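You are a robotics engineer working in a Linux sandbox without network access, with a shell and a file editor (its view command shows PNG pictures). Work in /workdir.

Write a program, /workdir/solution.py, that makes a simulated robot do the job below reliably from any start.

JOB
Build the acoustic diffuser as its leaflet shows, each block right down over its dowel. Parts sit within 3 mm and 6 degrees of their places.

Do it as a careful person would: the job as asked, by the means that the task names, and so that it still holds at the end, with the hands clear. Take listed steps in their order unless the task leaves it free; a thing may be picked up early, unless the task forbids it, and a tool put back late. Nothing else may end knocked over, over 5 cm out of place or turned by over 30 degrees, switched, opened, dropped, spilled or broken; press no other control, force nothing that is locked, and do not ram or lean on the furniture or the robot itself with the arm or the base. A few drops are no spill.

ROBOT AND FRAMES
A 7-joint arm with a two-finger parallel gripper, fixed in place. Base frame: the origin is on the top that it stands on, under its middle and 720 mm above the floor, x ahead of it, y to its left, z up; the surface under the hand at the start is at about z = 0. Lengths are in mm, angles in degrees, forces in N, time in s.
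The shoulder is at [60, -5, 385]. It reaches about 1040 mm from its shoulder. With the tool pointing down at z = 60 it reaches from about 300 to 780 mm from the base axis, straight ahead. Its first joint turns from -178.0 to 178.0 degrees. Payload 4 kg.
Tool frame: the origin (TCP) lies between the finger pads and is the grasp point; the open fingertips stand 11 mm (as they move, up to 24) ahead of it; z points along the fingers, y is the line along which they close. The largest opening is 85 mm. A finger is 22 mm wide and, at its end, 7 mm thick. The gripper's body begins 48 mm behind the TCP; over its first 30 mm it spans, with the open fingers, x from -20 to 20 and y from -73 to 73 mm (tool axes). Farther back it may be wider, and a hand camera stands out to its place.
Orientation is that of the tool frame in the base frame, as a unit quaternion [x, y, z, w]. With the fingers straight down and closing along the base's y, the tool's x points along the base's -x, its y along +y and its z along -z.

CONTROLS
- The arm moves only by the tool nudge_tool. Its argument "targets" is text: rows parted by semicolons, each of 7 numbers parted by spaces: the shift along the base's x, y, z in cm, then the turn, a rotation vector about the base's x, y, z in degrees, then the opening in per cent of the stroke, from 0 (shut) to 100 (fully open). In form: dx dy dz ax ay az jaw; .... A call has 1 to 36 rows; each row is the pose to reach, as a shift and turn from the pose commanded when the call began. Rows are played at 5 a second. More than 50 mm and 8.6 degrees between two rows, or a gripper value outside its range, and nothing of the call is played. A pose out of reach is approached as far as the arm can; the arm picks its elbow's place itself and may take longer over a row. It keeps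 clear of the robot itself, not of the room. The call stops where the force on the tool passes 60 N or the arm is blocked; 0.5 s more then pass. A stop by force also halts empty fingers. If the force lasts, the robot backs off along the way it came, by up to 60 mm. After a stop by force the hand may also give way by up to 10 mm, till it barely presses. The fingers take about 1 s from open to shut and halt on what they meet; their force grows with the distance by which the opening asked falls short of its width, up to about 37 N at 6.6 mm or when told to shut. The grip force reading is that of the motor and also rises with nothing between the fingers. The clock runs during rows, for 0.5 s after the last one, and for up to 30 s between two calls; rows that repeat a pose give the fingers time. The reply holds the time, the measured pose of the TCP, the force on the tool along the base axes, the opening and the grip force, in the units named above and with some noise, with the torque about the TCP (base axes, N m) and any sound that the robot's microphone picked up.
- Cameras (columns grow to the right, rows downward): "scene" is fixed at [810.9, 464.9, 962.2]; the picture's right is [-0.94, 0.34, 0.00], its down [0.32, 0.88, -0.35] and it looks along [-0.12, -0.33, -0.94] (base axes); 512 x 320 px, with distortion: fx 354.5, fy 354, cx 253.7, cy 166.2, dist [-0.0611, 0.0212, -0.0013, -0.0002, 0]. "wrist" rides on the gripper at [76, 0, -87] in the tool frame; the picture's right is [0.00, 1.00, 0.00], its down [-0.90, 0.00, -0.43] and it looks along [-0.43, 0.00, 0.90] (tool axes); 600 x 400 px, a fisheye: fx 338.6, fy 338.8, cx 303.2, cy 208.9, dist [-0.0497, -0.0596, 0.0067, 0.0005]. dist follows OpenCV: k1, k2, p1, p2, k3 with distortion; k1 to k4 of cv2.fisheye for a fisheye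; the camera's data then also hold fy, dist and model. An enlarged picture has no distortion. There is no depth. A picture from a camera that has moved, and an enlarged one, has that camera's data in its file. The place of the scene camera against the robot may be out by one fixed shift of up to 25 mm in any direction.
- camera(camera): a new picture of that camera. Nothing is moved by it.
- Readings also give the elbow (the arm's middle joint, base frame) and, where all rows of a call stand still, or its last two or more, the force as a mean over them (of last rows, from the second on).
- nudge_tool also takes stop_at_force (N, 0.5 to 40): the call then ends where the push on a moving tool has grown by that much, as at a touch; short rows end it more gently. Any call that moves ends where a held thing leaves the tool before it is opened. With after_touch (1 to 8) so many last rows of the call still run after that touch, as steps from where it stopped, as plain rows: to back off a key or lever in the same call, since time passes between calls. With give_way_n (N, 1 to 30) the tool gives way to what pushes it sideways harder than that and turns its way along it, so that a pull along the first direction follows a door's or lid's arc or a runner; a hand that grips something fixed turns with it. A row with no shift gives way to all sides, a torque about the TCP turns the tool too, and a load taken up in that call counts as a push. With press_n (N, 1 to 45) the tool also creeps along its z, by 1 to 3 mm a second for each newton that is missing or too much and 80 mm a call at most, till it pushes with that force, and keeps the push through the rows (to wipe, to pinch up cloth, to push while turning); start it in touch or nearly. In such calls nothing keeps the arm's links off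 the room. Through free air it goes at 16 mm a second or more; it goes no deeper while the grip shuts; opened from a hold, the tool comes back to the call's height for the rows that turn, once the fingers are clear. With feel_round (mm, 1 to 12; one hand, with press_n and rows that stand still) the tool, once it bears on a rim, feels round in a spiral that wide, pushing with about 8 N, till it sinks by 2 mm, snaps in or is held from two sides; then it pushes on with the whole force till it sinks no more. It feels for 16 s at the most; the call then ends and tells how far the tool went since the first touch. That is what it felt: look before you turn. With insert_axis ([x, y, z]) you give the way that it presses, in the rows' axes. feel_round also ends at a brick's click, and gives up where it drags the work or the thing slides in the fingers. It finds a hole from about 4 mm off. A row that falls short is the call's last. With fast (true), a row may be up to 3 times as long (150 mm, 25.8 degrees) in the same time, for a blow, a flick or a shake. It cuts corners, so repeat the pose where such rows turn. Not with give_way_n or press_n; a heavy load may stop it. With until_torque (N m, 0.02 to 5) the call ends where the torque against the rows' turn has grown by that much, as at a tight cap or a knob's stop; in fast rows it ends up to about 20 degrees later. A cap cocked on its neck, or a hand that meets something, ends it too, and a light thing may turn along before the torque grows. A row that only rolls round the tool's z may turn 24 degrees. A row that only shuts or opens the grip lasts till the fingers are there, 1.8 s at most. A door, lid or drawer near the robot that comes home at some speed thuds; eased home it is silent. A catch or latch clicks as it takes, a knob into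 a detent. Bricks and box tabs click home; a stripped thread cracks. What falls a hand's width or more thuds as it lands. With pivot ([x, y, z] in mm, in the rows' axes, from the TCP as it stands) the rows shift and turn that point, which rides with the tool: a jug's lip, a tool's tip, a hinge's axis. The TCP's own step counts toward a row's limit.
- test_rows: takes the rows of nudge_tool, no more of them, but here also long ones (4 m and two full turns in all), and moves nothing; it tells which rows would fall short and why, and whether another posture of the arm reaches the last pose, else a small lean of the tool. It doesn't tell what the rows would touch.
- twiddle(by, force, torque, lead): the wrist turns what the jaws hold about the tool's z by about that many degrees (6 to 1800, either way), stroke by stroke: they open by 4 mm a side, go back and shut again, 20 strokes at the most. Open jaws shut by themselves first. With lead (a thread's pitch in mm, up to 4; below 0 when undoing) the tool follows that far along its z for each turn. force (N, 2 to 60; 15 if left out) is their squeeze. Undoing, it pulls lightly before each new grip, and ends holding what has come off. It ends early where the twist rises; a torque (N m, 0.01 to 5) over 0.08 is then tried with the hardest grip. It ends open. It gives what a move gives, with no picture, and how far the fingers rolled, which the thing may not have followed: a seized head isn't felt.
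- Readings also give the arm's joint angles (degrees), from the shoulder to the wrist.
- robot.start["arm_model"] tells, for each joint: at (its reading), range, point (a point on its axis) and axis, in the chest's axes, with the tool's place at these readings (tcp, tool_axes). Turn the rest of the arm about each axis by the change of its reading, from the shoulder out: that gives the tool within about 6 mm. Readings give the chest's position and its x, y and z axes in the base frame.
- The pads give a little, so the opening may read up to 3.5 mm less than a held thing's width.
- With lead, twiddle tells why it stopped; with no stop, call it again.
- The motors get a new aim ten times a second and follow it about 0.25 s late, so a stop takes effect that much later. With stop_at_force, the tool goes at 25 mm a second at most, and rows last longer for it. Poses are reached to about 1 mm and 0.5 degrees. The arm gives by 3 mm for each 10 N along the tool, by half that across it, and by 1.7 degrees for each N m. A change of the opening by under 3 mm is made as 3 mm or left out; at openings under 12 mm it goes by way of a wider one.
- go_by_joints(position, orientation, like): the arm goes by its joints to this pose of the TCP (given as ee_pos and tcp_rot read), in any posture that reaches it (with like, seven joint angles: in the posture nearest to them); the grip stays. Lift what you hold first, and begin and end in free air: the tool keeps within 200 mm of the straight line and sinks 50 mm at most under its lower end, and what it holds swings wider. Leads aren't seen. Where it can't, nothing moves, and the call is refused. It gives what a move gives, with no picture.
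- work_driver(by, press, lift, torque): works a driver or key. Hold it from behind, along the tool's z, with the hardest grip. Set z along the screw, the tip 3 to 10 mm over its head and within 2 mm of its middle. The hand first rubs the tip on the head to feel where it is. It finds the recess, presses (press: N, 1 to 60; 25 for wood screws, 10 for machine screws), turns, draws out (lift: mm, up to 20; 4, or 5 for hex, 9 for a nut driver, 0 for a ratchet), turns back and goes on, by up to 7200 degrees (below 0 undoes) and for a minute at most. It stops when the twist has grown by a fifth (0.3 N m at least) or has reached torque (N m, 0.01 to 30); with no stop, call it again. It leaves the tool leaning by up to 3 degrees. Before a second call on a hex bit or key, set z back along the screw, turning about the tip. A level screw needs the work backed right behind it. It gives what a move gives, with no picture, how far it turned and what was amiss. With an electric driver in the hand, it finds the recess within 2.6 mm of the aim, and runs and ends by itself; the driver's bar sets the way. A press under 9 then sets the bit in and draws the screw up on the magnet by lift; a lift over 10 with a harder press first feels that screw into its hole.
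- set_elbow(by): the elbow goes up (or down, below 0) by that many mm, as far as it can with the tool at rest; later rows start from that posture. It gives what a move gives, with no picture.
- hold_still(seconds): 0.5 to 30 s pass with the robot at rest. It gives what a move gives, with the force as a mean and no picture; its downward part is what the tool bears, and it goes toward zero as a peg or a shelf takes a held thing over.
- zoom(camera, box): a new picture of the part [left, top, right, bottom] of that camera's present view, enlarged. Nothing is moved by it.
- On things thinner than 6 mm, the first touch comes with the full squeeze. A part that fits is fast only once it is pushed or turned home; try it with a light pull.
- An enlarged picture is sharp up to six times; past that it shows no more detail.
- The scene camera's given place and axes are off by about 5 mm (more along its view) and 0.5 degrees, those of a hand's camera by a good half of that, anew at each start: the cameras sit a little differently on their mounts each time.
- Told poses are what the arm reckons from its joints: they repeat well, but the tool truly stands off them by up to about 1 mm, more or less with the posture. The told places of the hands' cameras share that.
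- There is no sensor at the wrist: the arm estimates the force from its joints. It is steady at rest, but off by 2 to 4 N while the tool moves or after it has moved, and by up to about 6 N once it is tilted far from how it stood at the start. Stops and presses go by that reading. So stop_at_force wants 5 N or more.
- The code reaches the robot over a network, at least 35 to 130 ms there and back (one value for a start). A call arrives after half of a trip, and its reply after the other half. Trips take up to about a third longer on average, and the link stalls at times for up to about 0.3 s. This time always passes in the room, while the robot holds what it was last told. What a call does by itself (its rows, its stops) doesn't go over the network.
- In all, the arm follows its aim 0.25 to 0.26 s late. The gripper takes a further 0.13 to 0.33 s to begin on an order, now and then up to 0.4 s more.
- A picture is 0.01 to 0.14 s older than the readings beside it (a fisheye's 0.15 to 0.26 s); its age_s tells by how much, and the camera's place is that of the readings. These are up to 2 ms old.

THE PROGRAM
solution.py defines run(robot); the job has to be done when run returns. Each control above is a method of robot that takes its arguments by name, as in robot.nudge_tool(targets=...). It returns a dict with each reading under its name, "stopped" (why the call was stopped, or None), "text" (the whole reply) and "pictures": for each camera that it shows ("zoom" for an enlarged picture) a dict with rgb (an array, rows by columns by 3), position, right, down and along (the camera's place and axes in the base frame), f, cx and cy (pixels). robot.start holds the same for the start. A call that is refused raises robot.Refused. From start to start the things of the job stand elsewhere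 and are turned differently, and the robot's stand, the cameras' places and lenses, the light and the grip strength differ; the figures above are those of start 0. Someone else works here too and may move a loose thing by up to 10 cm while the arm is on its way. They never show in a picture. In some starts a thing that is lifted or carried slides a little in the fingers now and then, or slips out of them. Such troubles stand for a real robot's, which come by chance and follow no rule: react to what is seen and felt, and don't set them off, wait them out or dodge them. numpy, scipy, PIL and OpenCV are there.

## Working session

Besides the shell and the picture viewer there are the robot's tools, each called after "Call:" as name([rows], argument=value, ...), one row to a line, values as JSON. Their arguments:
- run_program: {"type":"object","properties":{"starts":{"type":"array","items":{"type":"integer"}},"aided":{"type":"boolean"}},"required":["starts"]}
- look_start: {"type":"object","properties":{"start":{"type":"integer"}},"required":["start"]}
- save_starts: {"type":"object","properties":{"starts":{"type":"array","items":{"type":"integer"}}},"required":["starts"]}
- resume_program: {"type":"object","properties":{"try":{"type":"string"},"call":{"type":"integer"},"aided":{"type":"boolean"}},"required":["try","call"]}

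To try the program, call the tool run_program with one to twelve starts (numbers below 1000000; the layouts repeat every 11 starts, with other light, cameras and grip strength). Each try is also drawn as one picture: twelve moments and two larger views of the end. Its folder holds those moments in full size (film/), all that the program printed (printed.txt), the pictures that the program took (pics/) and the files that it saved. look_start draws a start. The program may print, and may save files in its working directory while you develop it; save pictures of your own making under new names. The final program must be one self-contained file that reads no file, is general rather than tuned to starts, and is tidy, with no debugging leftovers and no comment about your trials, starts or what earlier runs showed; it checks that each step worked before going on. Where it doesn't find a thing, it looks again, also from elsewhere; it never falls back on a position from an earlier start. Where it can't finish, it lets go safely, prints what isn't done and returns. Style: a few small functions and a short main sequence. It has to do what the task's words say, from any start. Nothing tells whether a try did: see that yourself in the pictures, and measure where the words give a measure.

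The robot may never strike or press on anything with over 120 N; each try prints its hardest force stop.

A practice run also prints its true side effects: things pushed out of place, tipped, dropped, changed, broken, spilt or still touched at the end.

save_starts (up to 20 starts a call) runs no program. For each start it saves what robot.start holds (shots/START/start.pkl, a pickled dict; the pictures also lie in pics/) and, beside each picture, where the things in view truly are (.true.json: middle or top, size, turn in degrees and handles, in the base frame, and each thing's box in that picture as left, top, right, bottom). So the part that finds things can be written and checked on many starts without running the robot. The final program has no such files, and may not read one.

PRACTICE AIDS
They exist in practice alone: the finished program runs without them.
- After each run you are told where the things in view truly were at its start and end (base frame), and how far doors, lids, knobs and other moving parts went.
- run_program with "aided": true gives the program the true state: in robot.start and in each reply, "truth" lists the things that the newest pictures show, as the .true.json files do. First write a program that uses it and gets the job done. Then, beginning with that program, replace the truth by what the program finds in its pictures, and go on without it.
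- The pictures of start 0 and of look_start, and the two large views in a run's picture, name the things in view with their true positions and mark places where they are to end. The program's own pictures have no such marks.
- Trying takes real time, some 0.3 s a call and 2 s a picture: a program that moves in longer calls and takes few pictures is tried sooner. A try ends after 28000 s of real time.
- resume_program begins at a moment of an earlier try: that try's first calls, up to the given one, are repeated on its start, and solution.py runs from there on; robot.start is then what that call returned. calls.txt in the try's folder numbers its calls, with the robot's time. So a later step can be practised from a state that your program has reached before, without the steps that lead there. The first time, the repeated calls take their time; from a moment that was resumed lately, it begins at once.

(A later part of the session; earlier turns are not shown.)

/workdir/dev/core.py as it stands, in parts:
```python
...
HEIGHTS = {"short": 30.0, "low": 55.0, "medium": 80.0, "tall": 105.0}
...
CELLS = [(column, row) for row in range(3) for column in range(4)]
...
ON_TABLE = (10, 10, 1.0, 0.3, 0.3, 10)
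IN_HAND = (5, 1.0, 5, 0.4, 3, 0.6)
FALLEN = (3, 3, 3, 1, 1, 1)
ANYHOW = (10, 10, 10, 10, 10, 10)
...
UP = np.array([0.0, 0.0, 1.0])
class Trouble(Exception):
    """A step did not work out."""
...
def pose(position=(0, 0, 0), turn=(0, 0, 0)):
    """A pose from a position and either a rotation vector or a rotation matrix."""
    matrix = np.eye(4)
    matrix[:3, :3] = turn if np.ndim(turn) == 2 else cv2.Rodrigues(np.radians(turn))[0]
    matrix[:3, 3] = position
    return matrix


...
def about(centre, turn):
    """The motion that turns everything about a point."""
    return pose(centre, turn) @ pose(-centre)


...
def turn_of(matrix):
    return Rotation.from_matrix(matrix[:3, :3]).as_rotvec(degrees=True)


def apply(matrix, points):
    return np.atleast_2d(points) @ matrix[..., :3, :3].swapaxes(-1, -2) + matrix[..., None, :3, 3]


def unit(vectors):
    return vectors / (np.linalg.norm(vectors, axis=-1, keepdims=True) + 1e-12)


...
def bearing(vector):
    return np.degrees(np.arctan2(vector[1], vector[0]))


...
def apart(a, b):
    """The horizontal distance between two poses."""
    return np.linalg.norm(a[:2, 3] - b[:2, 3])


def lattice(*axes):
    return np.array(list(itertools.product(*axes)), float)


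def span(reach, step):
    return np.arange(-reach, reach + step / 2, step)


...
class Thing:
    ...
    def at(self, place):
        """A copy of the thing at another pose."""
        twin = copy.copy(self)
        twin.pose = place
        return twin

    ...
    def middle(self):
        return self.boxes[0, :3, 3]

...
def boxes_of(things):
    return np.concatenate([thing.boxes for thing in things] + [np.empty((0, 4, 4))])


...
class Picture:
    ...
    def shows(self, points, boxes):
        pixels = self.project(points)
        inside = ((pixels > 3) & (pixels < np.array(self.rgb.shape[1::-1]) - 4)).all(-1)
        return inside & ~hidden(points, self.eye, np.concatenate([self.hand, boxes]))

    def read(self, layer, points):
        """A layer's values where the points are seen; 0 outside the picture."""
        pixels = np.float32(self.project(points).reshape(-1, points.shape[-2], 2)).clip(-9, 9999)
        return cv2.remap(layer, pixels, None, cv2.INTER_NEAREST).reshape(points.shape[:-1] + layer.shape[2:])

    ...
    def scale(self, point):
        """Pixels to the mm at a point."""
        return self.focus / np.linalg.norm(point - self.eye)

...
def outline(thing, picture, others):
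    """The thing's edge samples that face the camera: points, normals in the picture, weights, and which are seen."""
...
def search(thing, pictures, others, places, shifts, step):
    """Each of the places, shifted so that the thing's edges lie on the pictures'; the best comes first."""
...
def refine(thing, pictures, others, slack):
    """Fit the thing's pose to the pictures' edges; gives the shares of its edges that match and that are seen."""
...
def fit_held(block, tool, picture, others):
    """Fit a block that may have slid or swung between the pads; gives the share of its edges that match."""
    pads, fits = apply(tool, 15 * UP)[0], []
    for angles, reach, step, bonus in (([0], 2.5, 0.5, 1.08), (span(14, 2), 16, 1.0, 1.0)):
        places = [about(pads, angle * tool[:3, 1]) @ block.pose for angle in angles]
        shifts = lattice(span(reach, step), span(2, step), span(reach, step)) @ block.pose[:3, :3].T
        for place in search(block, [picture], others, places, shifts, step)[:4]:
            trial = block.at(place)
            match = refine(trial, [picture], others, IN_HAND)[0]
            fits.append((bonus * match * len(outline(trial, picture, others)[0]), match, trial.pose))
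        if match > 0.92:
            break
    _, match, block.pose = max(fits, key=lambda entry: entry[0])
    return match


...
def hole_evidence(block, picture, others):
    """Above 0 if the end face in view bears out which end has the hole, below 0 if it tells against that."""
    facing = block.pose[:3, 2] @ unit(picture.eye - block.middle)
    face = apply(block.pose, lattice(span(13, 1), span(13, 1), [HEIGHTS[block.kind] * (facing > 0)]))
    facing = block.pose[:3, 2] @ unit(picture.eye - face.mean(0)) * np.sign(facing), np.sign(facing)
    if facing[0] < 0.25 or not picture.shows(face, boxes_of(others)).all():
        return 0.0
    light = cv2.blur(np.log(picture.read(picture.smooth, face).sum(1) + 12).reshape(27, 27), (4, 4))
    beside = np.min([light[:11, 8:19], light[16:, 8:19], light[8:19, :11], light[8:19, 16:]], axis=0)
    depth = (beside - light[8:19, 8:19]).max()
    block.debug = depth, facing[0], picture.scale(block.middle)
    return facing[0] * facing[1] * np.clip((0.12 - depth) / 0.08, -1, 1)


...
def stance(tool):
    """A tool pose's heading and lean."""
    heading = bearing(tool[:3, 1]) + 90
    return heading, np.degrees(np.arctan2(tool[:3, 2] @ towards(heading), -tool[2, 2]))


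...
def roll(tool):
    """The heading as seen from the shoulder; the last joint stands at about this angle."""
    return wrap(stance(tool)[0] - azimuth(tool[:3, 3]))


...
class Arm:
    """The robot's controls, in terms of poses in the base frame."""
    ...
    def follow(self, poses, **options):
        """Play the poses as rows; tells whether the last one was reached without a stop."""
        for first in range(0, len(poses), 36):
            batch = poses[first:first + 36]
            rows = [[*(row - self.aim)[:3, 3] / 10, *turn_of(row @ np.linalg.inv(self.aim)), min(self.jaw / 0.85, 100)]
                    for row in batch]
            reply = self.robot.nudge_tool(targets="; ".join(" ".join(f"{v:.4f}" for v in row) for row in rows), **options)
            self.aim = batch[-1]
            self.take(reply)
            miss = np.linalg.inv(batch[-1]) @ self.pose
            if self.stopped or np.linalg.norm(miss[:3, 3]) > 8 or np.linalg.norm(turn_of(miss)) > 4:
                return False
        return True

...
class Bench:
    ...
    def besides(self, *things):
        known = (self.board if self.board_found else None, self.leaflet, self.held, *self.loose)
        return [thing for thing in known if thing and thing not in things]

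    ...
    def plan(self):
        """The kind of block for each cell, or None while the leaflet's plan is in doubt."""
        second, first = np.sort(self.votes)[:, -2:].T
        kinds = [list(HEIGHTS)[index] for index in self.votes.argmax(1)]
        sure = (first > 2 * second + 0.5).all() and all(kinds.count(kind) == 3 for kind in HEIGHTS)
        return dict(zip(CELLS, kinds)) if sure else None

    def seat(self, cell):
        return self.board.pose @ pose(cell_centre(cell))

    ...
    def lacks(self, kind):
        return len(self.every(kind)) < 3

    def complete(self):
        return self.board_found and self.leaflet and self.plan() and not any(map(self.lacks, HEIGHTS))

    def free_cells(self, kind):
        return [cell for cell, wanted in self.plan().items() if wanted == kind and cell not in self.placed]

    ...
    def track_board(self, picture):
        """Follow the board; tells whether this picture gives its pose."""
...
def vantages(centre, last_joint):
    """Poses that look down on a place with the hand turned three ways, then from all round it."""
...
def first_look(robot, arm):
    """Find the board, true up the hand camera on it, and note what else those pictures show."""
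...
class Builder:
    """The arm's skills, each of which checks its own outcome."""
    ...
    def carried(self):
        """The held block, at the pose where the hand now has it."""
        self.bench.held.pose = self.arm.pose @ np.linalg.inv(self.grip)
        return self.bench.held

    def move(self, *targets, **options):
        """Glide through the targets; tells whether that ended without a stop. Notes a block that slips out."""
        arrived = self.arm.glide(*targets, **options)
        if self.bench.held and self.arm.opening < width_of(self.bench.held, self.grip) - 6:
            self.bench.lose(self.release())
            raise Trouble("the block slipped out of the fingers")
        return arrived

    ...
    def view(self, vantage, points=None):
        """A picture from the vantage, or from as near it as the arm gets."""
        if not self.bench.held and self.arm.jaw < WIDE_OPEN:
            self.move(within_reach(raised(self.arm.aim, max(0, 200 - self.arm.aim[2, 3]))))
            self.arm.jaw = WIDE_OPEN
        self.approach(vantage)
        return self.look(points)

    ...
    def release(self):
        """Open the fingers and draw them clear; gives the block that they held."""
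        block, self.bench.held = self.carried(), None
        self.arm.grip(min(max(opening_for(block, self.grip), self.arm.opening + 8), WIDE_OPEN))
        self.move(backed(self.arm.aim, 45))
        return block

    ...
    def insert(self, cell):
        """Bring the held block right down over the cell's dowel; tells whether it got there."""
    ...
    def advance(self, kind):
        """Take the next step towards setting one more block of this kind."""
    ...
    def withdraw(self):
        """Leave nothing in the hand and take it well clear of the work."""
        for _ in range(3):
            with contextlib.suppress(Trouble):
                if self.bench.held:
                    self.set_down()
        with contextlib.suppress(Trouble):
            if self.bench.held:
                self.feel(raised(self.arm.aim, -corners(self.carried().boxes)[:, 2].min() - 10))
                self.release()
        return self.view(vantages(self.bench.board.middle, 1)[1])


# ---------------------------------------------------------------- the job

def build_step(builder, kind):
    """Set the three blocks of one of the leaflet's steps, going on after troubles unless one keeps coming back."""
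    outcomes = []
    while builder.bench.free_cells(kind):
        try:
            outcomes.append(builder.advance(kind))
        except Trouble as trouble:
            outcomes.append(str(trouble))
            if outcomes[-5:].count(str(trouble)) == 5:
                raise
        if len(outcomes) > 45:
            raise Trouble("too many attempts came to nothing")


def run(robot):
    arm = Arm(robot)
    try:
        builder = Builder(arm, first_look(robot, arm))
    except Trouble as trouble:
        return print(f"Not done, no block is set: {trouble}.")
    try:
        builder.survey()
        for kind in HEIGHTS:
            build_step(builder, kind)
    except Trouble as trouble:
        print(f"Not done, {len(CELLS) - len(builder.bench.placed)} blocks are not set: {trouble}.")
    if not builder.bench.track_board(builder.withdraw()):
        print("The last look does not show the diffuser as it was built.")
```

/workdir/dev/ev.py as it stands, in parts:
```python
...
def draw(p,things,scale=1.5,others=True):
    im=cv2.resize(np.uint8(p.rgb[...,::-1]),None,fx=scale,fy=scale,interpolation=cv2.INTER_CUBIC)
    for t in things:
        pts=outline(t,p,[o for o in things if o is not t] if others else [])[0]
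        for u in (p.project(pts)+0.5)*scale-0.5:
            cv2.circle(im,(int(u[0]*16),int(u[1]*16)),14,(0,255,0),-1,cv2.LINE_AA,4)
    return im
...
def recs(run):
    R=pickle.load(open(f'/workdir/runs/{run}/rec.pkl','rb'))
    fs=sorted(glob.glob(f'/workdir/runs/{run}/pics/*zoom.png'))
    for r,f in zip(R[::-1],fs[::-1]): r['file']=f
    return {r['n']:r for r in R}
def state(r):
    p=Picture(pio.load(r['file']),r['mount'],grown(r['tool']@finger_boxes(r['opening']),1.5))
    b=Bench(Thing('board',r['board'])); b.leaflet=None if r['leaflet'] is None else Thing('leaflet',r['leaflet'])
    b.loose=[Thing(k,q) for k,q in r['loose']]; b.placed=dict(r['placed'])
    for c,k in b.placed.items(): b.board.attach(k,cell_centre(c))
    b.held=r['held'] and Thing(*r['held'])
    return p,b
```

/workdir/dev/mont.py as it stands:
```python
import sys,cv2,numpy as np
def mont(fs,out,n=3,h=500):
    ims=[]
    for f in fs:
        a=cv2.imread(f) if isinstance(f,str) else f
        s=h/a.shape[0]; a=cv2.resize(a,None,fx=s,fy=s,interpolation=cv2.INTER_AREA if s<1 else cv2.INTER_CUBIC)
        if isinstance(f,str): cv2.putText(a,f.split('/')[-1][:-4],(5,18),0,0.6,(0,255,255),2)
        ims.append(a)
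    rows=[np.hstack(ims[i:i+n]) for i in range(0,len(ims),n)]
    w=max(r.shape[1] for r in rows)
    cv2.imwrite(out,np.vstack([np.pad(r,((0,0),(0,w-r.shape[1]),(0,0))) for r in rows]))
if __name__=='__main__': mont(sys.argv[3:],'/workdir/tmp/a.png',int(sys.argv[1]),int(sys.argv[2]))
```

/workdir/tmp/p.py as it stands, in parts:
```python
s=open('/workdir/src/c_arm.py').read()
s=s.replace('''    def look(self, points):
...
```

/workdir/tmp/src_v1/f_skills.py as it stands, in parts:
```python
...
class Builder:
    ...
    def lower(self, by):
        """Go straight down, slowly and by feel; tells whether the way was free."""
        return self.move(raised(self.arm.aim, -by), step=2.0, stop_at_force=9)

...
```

View /workdir/tmp/a.png

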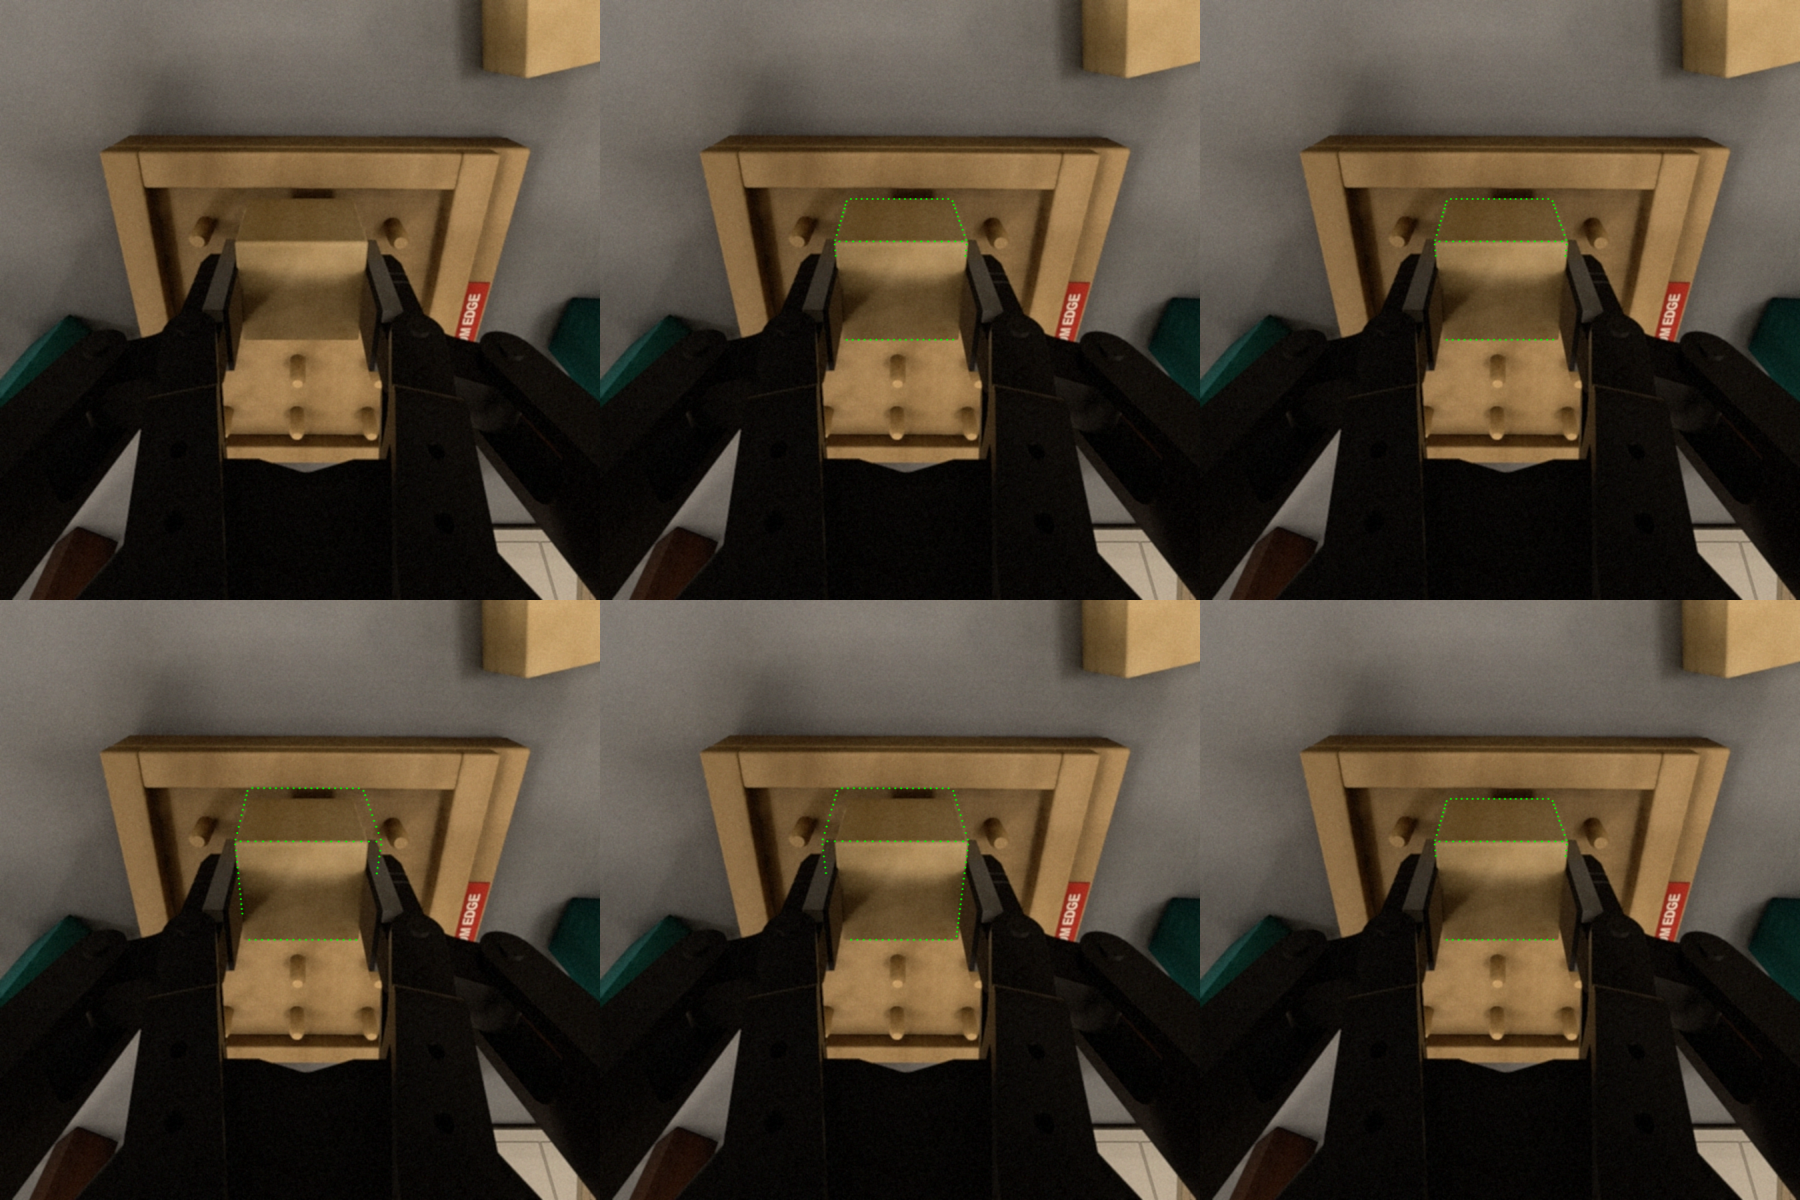

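```bash
cd /workdir && python3 - <<'EOF'
import re
def sub(f,a,b):
    s=open(f).read(); assert s.count(a)==1,(f,a,s.count(a)); open(f,'w').write(s.replace(a,b))
sub('src/b_vision.py','''    pads, fits = apply(tool, 15 * UP)[0], []
    for angles, reach, step, bonus in (([0], 2.5, 0.5, 1.08), (span(14, 2), 16, 1.0, 1.0)):
        places = [about(pads, angle * tool[:3, 1]) @ block.pose for angle in angles]
        shifts = lattice(span(reach, step), span(2, step), span(reach, step)) @ block.pose[:3, :3].T
        for place in search(block, [picture], others, places, shifts, step)[:4]:
            trial = block.at(place)
            match = refine(trial, [picture], others, IN_HAND)[0]
            fits.append((bonus * match * len(outline(trial, picture, others)[0]), match, trial.pose))
''','''    pads, closing, fits = apply(tool, 15 * UP)[0], np.abs(tool[:3, 1] @ block.pose[:3, :3]), []
    for angles, reach, aside, step, bonus in (([0], 2.5, 2, 0.5, 0.04), (span(14, 2), 16, 1, 1.0, 0)):
        places = [about(pads, angle * tool[:3, 1]) @ block.pose for angle in angles]
        shifts = lattice(span(reach, step), span(aside, step), span(reach, step)) @ tool[:3, :3].T
        for place in search(block, [picture], others, places, shifts, step)[:4]:
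            trial = block.at(place)
            match = refine(trial, [picture], others, np.r_[5 - 4 * closing, 0.5 + 2.5 * closing])[0]
            fits.append(((match + bonus - 0.5) * len(outline(trial, picture, others)[0]), match, trial.pose))
''')
sub('src/a_head.py','IN_HAND = (5, 1.0, 5, 0.4, 3, 0.6)\n','')
sub('src/b_vision.py','''    facing = block.pose[:3, 2] @ unit(picture.eye - block.middle)
    face = apply(block.pose, lattice(span(13, 1), span(13, 1), [HEIGHTS[block.kind] * (facing > 0)]))
    facing = block.pose[:3, 2] @ unit(picture.eye - face.mean(0)) * np.sign(facing), np.sign(facing)
    if facing[0] < 0.25 or not picture.shows(face, boxes_of(others)).all():
        return 0.0
''','''    end = np.sign(block.pose[:3, 2] @ (picture.eye - block.middle))
    face = apply(block.pose, lattice(span(13, 1), span(13, 1), [HEIGHTS[block.kind] * (end > 0)]))
    facing = end * block.pose[:3, 2] @ unit(picture.eye - face.mean(0))
    if facing < 0.25 or not picture.shows(face, boxes_of(others)).all():
        return 0.0
''')
sub('src/b_vision.py','''    block.debug = depth, facing[0], picture.scale(block.middle)
    return facing[0] * facing[1] * np.clip((0.12 - depth) / 0.08, -1, 1)''','''    block.debug = depth, facing, picture.scale(block.middle)
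    return end * facing * np.clip((0.12 - depth) / 0.08, -1, 1)''')
EOF
cat src/[a-z]_*.py > dev/core.py; python3 tmp/t10.py $(cd runs; ls -d 013_*)
```

```text
(False, 0) 124 match p10 0.91 tilt err p50/p90/max [0.32 0.72 1.2 ] z [-1.45 -0.39  0.51] chg p80 [0.39 0.46 0.72 0.1  0.33 0.07]
(False, 8) 60 match p10 0.89 tilt err p50/p90/max [0.35 0.57 0.86] z [-0.93 -0.14  0.57] chg p80 [0.43 0.43 0.68 0.11 0.31 0.05]
(False, 15) 31 match p10 0.89 tilt err p50/p90/max [0.28 0.44 1.85] z [-1.   -0.15  0.54] chg p80 [0.49 0.53 0.46 0.07 0.19 0.06]
(False, 20) 8 match p10 0.93 tilt err p50/p90/max [0.28 0.36 0.39] z [-1.29 -0.3   0.31] chg p80 [0.25 0.35 1.01 0.04 0.23 0.02]
(False, 25) 1 match p10 0.99 tilt err p50/p90/max [0.1 0.1 0.1] z [-0.16 -0.16 -0.16] chg p80 [0. 0. 0. 0. 0. 0.]
(False, 35) 4 match p10 1.00 tilt err p50/p90/max [0.4  0.44 0.45] z [-0.63 -0.39 -0.06] chg p80 [0.39 0.27 0.28 0.02 0.1  0.04]
(True, 0) 39 match p10 0.92 tilt err p50/p90/max [0.72 0.9  1.01] z [-0.45  0.16  0.67] chg p80 [0.48 0.45 0.34 0.06 0.75 0.07]
(True, 8) 18 match p10 0.93 tilt err p50/p90/max [0.62 0.73 0.78] z [-0.01  0.47  0.81] chg p80 [0.39 0.47 0.68 0.09 0.33 0.08]
(True, 15) 31 match p10 0.91 tilt err p50/p90/max [0.5  0.77 1.64] z [-0.69  0.23  0.79] chg p80 [0.44 0.42 0.83 0.06 0.73 0.07]
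(True, 20) 8 match p10 0.94 tilt err p50/p90/max [0.59 0.94 1.36] z [-0.3   0.04  8.72] chg p80 [0.42 1.73 2.71 0.08 2.85 0.09]
(True, 25) 8 match p10 0.74 tilt err p50/p90/max [0.36 1.94 2.19] z [-0.86  0.01  0.57] chg p80 [0.62 0.66 0.63 0.02 1.45 0.08]
start11 38 short 15 m 0.91 tilt 1.3/0 [-1.31  0.33 -0.04] [-0.23  0.17 -0.52  0.01 -1.03  0.11]
start11 261 medium 15 m 0.88 tilt 1.9/0 [-1.2   0.2   0.06] [ 2.27 -0.66 -0.28 -0.23 -2.07  0.03]
start13 85 short 25 m 0.74 tilt 2.8/1 [-0.53 -0.05  0.62] [ 0.94  0.34 -0.28 -0.03 -2.94  0.08]
start13 92 short 25 m 0.73 tilt 3.2/1 [-0.24  0.79  0.46] [ 0.51 -0.01  0.63  0.01 -0.37  0.02]
start14 58 short 15 m 0.98 tilt 4.4/5 [-0.92  1.05  0.51] [-1.08  0.17 -3.87  0.03  3.77  0.07]
start15 69 short 20 m 0.88 tilt 3.6/5 [ 4.74  1.3  13.26] [ 4.31  1.94 -2.71 -0.08  2.85  0.09]
start15 71 short 20 m 1.00 tilt 9.2/9 [ 0.18 -0.03  0.  ] [ -0.27  -1.73 -11.51   0.03  -8.23  -0.  ]
start16 75 short 15 m 0.94 tilt 1.6/0 [-2.07  0.88 -0.94] [-0.46 -0.07 -0.46 -0.03 -1.98  0.  ]
```

```bash
cd /workdir && cat > tmp/t14.py <<'EOF'
import sys; sys.path.insert(0,'dev')
from ev import *
from mont import mont
run,n,m=sys.argv[1],int(sys.argv[2]),int(sys.argv[3])
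R=recs(run); r=R[n]; p,b=state(r)
block=b.held.at(r['tool']@np.linalg.inv(R[m]['grip'])); tool=r['tool']; others=b.besides(b.held)
pads, closing, fits = apply(tool, 15 * UP)[0], np.abs(tool[:3, 1] @ block.pose[:3, :3]), []
ims=[draw(p,[],1.5)]
t=min([t for t in r['truth'] if t['name'].startswith(block.kind+' diff')],key=lambda t:np.linalg.norm(t['centre']-r['tool'][:3,3]))
for angles, reach, aside, step, bonus in (([0], 2.5, 2, 0.5, 0.04), (span(14, 2), 16, 1, 1.0, 0)):
    places = [about(pads, angle * tool[:3, 1]) @ block.pose for angle in angles]
    shifts = lattice(span(reach, step), span(aside, step), span(reach, step)) @ tool[:3, :3].T
    for place in search(block, [p], others, places, shifts, step)[:8]:
        trial = block.at(place)
        match = refine(trial, [p], others, np.r_[5 - 4 * closing, 0.5 + 2.5 * closing])[0]
        d=np.linalg.inv(block.pose)@trial.pose
        print(reach,'%.2f'%match,len(outline(trial,p,others)[0]),d[:3,3],turn_of(d),'err',trial.middle-t['centre'])
        ims.append(draw(p,[trial],1.5))
mont(ims[:6],'/workdir/tmp/a.png',3,600)
EOF
python3 tmp/t14.py 013_start15 69 69; python3 - <<'EOF'
import sys; sys.path.insert(0,'/workdir/dev')
from ev import *
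R=recs('013_start15')
print([n for n in R if 55<n<75])
EOF
```

```text
2.5 0.53 101 [ 3.55 -2.25 -2.62] [ 0.04 -1.51  0.02] err [ 1.46 -4.32 12.76]
16 1.00 44 [ -2.59  -0.06 -15.88] [0.04 6.86 0.12] err [-0.76 -0.34 -0.59]
16 0.79 53 [4.94 0.17 0.24] [0.01 4.4  0.07] err [ 5.25 -3.85 15.57]
16 1.00 44 [ -3.33  -0.04 -16.67] [0.04 7.76 0.18] err [-1.18 -0.06 -1.4 ]
16 0.98 45 [ -5.37  -0.19 -17.04] [ 0.05 11.83  0.17] err [-2.1   0.35 -1.95]
16 0.90 101 [ 4.63  2.   -2.08] [-0.09  2.96 -0.05] err [ 5.65 -1.91 13.28]
16 0.78 99 [ 4.37  1.03 -9.51] [-0.   -4.38  0.06] err [ 3.25 -1.57  5.83]
16 0.93 45 [ -6.35  -0.26 -16.95] [ 0.06 13.92  0.17] err [-2.52  0.52 -1.98]
16 0.76 97 [  2.81   0.92 -11.34] [ 0.03 -2.03  0.21] err [ 2.38 -1.16  4.04]
[61, 63, 67, 69, 71]
```

View /workdir/tmp/a.png

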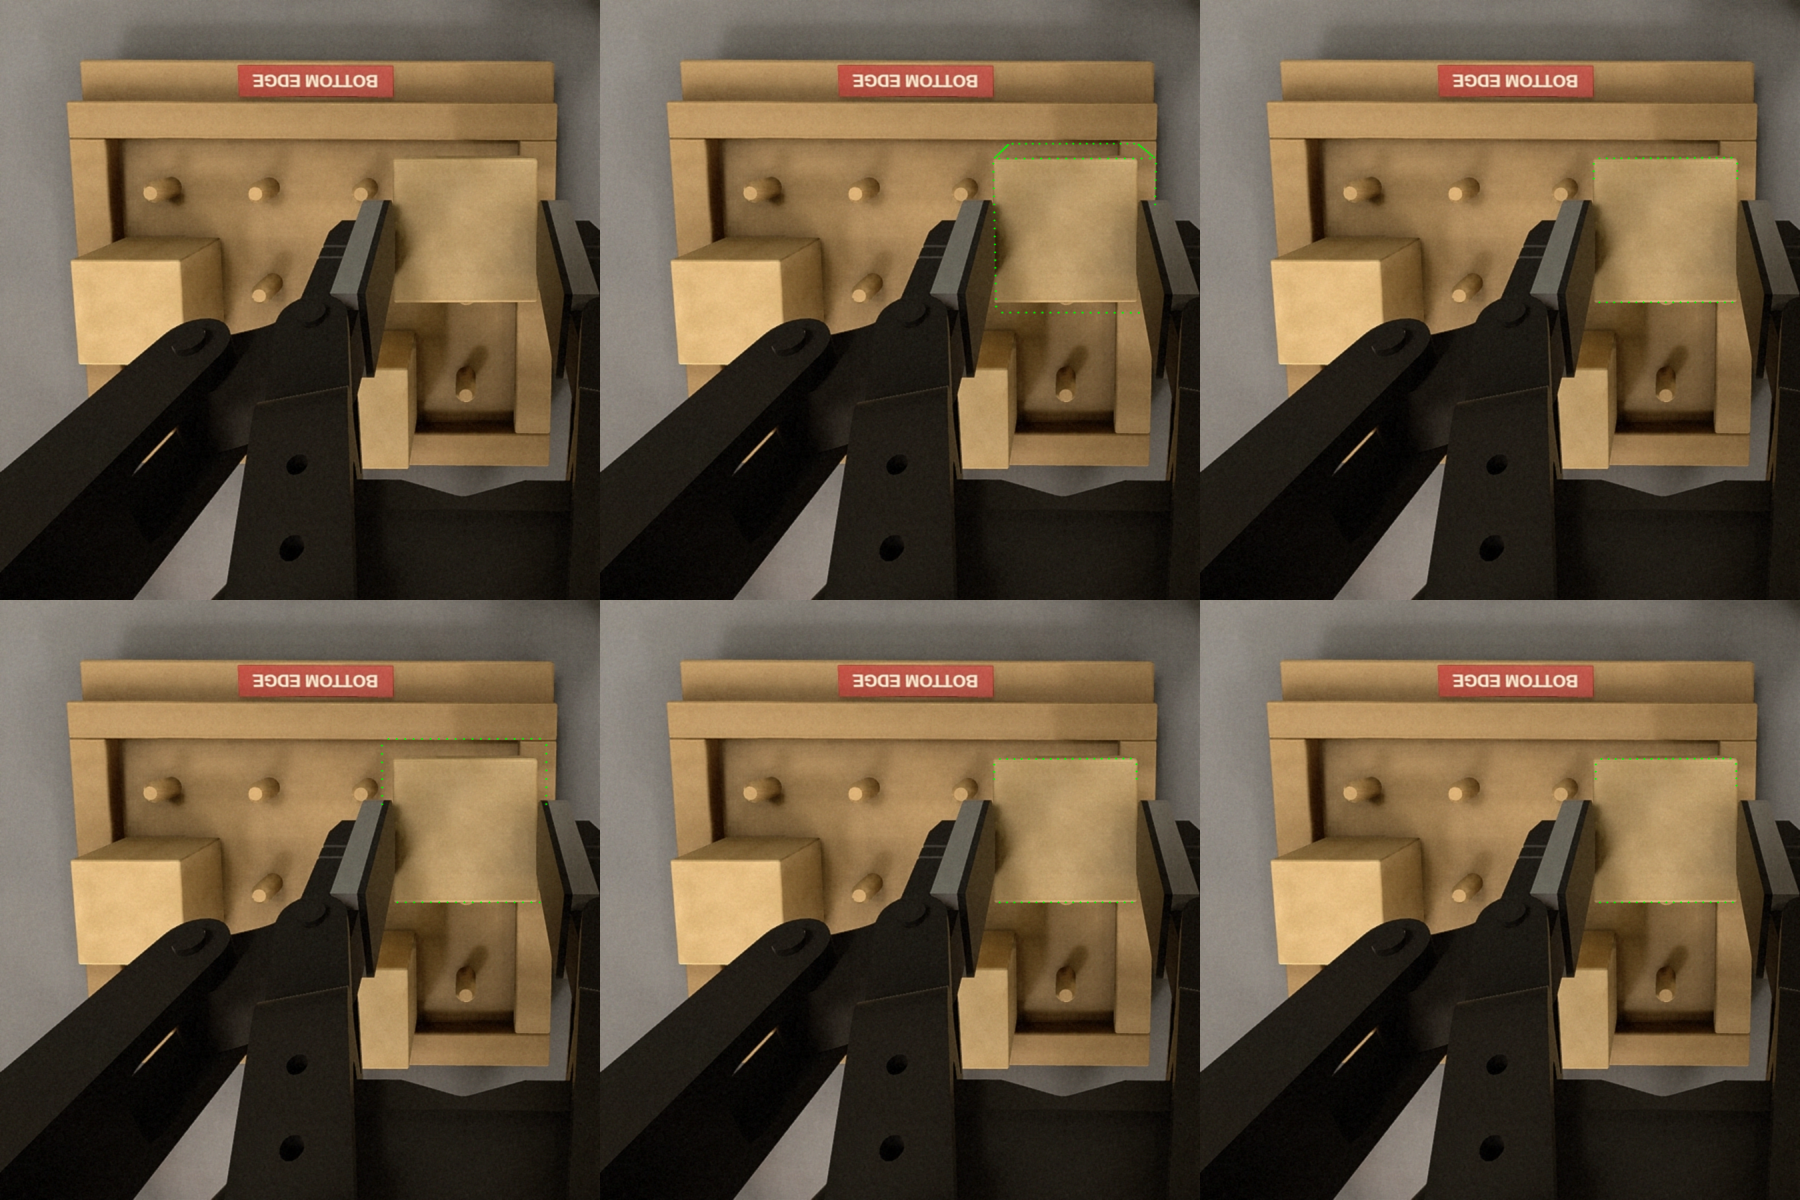

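```bash
cd /workdir && python3 - <<'EOF'
def sub(f,a,b):
    s=open(f).read(); assert s.count(a)==1,(f,a,s.count(a)); open(f,'w').write(s.replace(a,b))
sub('src/b_vision.py','''            fits.append(((match + bonus - 0.5) * len(outline(trial, picture, others)[0]), match, trial.pose))
''','''            doubt = 8 / (1 + len(outline(trial, picture, others)[0])) + ((trial.middle - block.middle) @ tool[:3, 1] / 6) ** 2
            fits.append((match + bonus - doubt, match, trial.pose))
''')
EOF
cat src/[a-z]_*.py > dev/core.py; python3 tmp/t10.py $(cd runs; ls -d 013_*)
```

```text
(False, 0) 124 match p10 0.91 tilt err p50/p90/max [0.32 0.72 1.2 ] z [-1.45 -0.39  0.51] chg p80 [0.39 0.46 0.72 0.1  0.33 0.07]
(False, 8) 60 match p10 0.89 tilt err p50/p90/max [0.35 0.57 0.86] z [-0.93 -0.14  0.57] chg p80 [0.43 0.43 0.68 0.11 0.31 0.05]
(False, 15) 31 match p10 0.89 tilt err p50/p90/max [0.28 0.44 0.56] z [-1.   -0.15  0.6 ] chg p80 [0.49 0.51 0.46 0.06 0.19 0.06]
(False, 20) 8 match p10 0.93 tilt err p50/p90/max [0.28 0.36 0.39] z [-1.29 -0.3   0.31] chg p80 [0.25 0.35 1.01 0.04 0.23 0.02]
(False, 25) 1 match p10 0.99 tilt err p50/p90/max [0.1 0.1 0.1] z [-0.16 -0.16 -0.16] chg p80 [0. 0. 0. 0. 0. 0.]
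(False, 35) 4 match p10 1.00 tilt err p50/p90/max [0.4  0.44 0.45] z [-0.63 -0.39 -0.06] chg p80 [0.39 0.27 0.28 0.02 0.1  0.04]
(True, 0) 39 match p10 0.92 tilt err p50/p90/max [0.72 0.9  1.01] z [-0.45  0.16  0.67] chg p80 [0.48 0.45 0.34 0.06 0.75 0.07]
(True, 8) 18 match p10 0.93 tilt err p50/p90/max [0.62 0.73 0.78] z [-0.01  0.47  0.81] chg p80 [0.39 0.47 0.68 0.09 0.33 0.08]
(True, 15) 31 match p10 0.91 tilt err p50/p90/max [0.49 0.76 1.64] z [-0.69  0.23  0.83] chg p80 [0.44 0.42 0.83 0.06 0.84 0.07]
(True, 20) 8 match p10 0.97 tilt err p50/p90/max [0.59 1.1  1.91] z [-0.94 -0.13  0.27] chg p80 [2.6  0.22 3.16 0.06 6.12 0.15]
(True, 25) 8 match p10 0.90 tilt err p50/p90/max [0.36 0.7  0.91] z [-0.86  0.01  0.68] chg p80 [0.24 0.66 0.59 0.02 0.47 0.06]
start11 38 short 15 m 0.91 tilt 1.3/0 [-1.31  0.33 -0.04] [-0.23  0.17 -0.52  0.01 -1.03  0.11]
start14 58 short 15 m 0.98 tilt 4.4/5 [-0.92  1.05  0.51] [-1.08  0.17 -3.87  0.03  3.77  0.07]
start15 69 short 20 m 1.00 tilt 6.9/5 [-0.54 -0.71 -1.24] [ -2.6   -0.06 -16.83   0.04   6.12   0.16]
start15 71 short 20 m 1.00 tilt 9.5/9 [ 0.13 -0.06 -0.12] [  5.79   0.22   3.16  -0.06 -11.72  -0.01]
start16 75 short 15 m 0.94 tilt 1.6/0 [-2.07  0.88 -0.94] [-0.46 -0.07 -0.46 -0.03 -1.98  0.  ]
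```

```bash
cd /workdir && python3 - <<'EOF'
def sub(f,a,b):
    s=open(f).read(); assert s.count(a)==1,(f,a,s.count(a)); open(f,'w').write(s.replace(a,b))
sub('src/c_arm.py','''            reply = self.robot.nudge_tool(targets="; ".join(" ".join(f"{v:.4f}" for v in row) for row in rows), **options)
            self.aim = batch[-1]
''','''            text = "; ".join(" ".join(f"{value:.4f}" for value in row) for row in rows)
            try:
                reply = self.robot.nudge_tool(targets=text, **options)
            except self.robot.Refused as refusal:
                raise Trouble("a move was refused") from refusal
            self.aim = batch[-1]
''')
open('src/g_main.py','w').write('''

# ---------------------------------------------------------------- the job

def build_step(builder, kind):
    """Set the three blocks of one of the leaflet's steps, going on after troubles unless one keeps coming back."""
    outcomes = []
    while list(builder.bench.placed.values()).count(kind) < 3:
        try:
            outcomes.append(builder.advance(kind))
        except Trouble as trouble:
            outcomes.append(str(trouble))
            if outcomes[-5:].count(str(trouble)) == 5:
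                raise
        if len(outcomes) > 45:
            raise Trouble("too many attempts came to nothing")


def run(robot):
    arm = Arm(robot)
    try:
        builder = Builder(arm, first_look(robot, arm))
    except Trouble as trouble:
        return print(f"Not done, no block is set: {trouble}.")
    try:
        for kind in HEIGHTS:
            build_step(builder, kind)
    except Trouble as trouble:
        print(f"Not done, {len(CELLS) - len(builder.bench.placed)} blocks are not set: {trouble}.")
    if not builder.withdraw():
        print("A last look does not confirm that the diffuser stands as it was built.")
''')
sub('src/f_skills.py','''        """Leave nothing in the hand and take it well clear of the work."""''','''        """Leave nothing in the hand and take it well clear; tells whether the work is then seen to stand."""''')
sub('src/f_skills.py','''                self.release()
        return self.view(vantages(self.bench.board.middle, 1)[1])
''','''                self.release()
            return self.bench.track_board(self.view(vantages(self.bench.board.middle, 1)[1]))
''')
EOF
tail -c 200 src/f_skills.py | cat -A | tail -4
cat > dev/log1.py <<'EOF'

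# ======== development logging ========
import sys, pickle, time, traceback
np.set_printoptions(precision=2,suppress=True,linewidth=200)
_run=run; STATE={'last':None}; REC=[]; CALLS=[]
def P6(m): return np.r_[m[:3,3],turn_of(m)]
def TILT(m): return np.degrees(np.arccos(np.clip(m[2,2],-1,1)))
def PT(t): return f"{t.kind}({t.middle[0]:.1f},{t.middle[1]:.1f},{t.middle[2]:.1f}/{bearing(t.pose[:,0]):.0f} tilt {TILT(t.pose):.0f})"
def TRUE(t):
    T=[u for u in STATE['spy'].truth or [] if u['name'].startswith(t.kind+' diff')]
    if not T: return 'true?'
    u=min(T,key=lambda u:np.linalg.norm(u['centre']-t.middle)); return f"err {t.middle-u['centre']} truetilt {u.get('tilt')}"
class Spy:
    def __init__(s,r): s.r=r; s.start=r.start; s.Refused=r.Refused; s.n=0; s.t=0; s.truth=None
    def __getattr__(s,k):
        def f(**kw):
            try: rep=getattr(s.r,k)(**kw)
            except s.r.Refused as e: print('REFUSED',k,e,str(kw)[:300]); raise
            s.n+=1; s.t=rep.get('time',s.t); s.truth=rep.get('truth',s.truth); s.rep=rep
            CALLS.append((s.n,k,{a:b for a,b in rep.items() if a not in('pictures','truth','text')}))
            if rep.get('stopped') and 'as much as was asked' not in rep['stopped']: print(f"    [{s.n} {s.t:.0f}s] STOP {rep['stopped'][:90]} pos {rep['ee_pos']} F {rep['force']} open {rep['opening']} J {rep['joint angles']}")
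            for line in rep['text'].split('\n'):
                if 'sound' in line.lower() or 'heard' in line.lower(): print(f"    [{s.n}]",line)
            return rep
        return f
def wrapm(cls,name,before=None,after=None):
    f=getattr(cls,name)
    def g(self,*a,**k):
        c=before(self,*a,**k) if before else None
        try: r=f(self,*a,**k)
        except Trouble as e:
            if not getattr(e,'said',0): print(f"{N()} TROUBLE in {name}: {e}"); e.said=1
            raise
        if after: after(self,c,r,*a,**k)
        return r
    setattr(cls,name,g)
N=lambda: f"[{STATE['spy'].n} {STATE['spy'].t:.0f}s]"
SAID=set()
def _look(self,c,r,*a,**k):
    b=self.bench
    for t in STATE['spy'].truth or []:
        if 'block' in t['name'] and t.get('tilt',0)>3 and not b.held:
            key=str((t['name'],t['centre'],t['yaw'],t['tilt']))
            if key not in SAID: SAID.add(key); print('    TRUE tilted',t['name'][:6],t['centre'],t['yaw'],t['tilt'])
    REC.append(dict(n=STATE['spy'].n,tool=self.arm.pose.copy(),opening=self.arm.opening,mount=self.arm.mount,grip=self.grip,held=b.held and (b.held.kind,b.held.pose),
        board=b.board.pose,placed=dict(b.placed),loose=[(t.kind,t.pose) for t in b.loose],leaflet=b.leaflet and b.leaflet.pose,truth=STATE['spy'].truth,homes=list(b.homes),mishap=b.mishap,votes=b.votes.copy()))
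wrapm(Builder,'look',after=_look)
wrapm(Builder,'pick',before=lambda s,b,g:print(N(),'PICK',PT(b),'lean %.0f roll %.0f'%(stance(b.pose@g)[1],roll(b.pose@g)),'grip',P6(g)[:3],'blean %.0f'%stance(g)[1],TRUE(b)))
wrapm(Builder,'insert',before=lambda s,c:print(N(),'INSERT',c))
wrapm(Builder,'fit',after=lambda s,c,r,cell:print(N(),'PLACED',cell))
wrapm(Bench,'admit',before=lambda s,b:min((P6(np.linalg.inv(s.seat(c))@b.pose) for c in s.free_cells(b.kind)),key=lambda e:np.linalg.norm(e[:3]),default=None),after=lambda s,c,r,b:print('   ',N(),'admit',r,c))
wrapm(Builder,'set_down',before=lambda s,*a:print(N(),'SET_DOWN'),after=lambda s,c,r,*a:print(N(),'LEFT',PT(s.bench.loose[-1])))
wrapm(Builder,'make_way',before=lambda s,b,w:print(N(),'MAKE_WAY',[PT(t) for t in b]))
wrapm(Builder,'advance'); wrapm(Builder,'travel'); wrapm(Builder,'hover'); wrapm(Builder,'move')
wrapm(Builder,'approach',after=lambda s,c,r,g:(r and max(abs(np.array(STATE['spy'].rep['joint angles'])[[2,4]]))<100) or print('   ',N(),'approach',r,'miss',P6(np.linalg.inv(g)@s.arm.pose),'stance',np.array(stance(g)),'roll %.0f'%roll(g),'J',STATE['spy'].rep['joint angles']))
wrapm(Builder,'survey',before=lambda s:None if s.bench.complete() else print(N(),'SURVEY',s.bench.board_found,bool(s.bench.leaflet),bool(s.bench.plan()),[k for k in HEIGHTS if s.bench.lacks(k)],s.bench.mishap))
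wrapm(Builder,'measure_hold',before=lambda s,*p:s.grip,after=lambda s,c,r,*p:print('   ',N(),'hold',r,'change',P6(c@np.linalg.inv(s.grip)),'m %.2f'%STATE['held']))
wrapm(Builder,'align',after=lambda s,c,r,pl:print('   ',N(),'align err',P6(np.linalg.inv(pl)@s.carried().pose)))
wrapm(Builder,'feel',after=lambda s,c,r,by:print('   ',N(),'feel',r,'z %.1f'%(s.carried().pose[2,3] if s.bench.held else s.arm.pose[2,3]),'short %.1f'%np.linalg.norm((by-s.arm.pose)[:3,3]),'F',s.arm.force))
wrapm(Bench,'track_board',before=lambda s,p:s.board.pose,after=lambda s,c,r,p:(s.held or not s.board_found or apart(c,s.board.pose)>3) and print('   ',N(),'board',r,P6(np.linalg.inv(c)@s.board.pose),'m',STATE['last']))
wrapm(Bench,'suspects',after=lambda s,c,r,P,k,ce,reach:print('   ',N(),'suspects',k,reach,np.round(r[:4]).tolist()))
def _ends(s,c,r,b,p):
    if hasattr(b,'debug'):
        if b.debug[0]>0.06 or not b.standing or c[2,2]!=b.pose[2,2]: print('   ',N(),'ends',PT(b),'depth/facing/scale',np.array(b.debug),'faith %.2f'%b.faith,'FLIP' if c[2,2]!=b.pose[2,2] else '',TRUE(b))
        del b.debug
wrapm(Bench,'check_ends',before=lambda s,b,p:b.pose,after=_ends)
def _obs(s,c,r,p):
    gone=[PT(t.at(q)) for t,q in c if t not in s.loose]; new=[PT(t) for t in s.loose if t not in [x for x,_ in c]]
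    mv=[PT(t)+' by %.0f'%apart(q,t.pose) for t,q in c if t in s.loose and apart(q,t.pose)>5]
    if gone or new or mv or r: print('   ',N(),'gone',gone,'new',new if len(new)<4 else len(new),'moved',mv,'doubted',[PT(t) for t in r])
wrapm(Bench,'observe',before=lambda s,p:[(t,t.pose) for t in s.loose],after=_obs)
_refine=refine; _fit_held=fit_held; _fit_fallen=fit_fallen
def refine(*a):
    r=_refine(*a); STATE['last']=np.array(r); return r
def fit_held(*a):
    STATE['held']=_fit_held(*a); return STATE['held']
def fit_fallen(*a):
    m,b=_fit_fallen(*a); print('   ',N(),'fallen m %.2f'%m,PT(b),TRUE(b)); return m,b
def run(robot):
    out=sys.stdout; sys.stdout=open('log.txt','w'); STATE['spy']=Spy(robot); t0=time.process_time()
    try: _run(STATE['spy'])
    except Exception: traceback.print_exc(file=sys.stdout)
    print('END cpu %.0f'%(time.process_time()-t0)); sys.stdout.flush(); pickle.dump(REC,open('rec.pkl','wb')); pickle.dump(CALLS,open('calls.pkl','wb')); sys.stdout=out
EOF
cat src/[a-z]_*.py > dev/core.py; dev/build.sh dev/log1.py
```

```text
                self.release()$
            return self.bench.track_board(self.view(vantages(self.bench.board.middle, 1)[1]))$
$
$
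```

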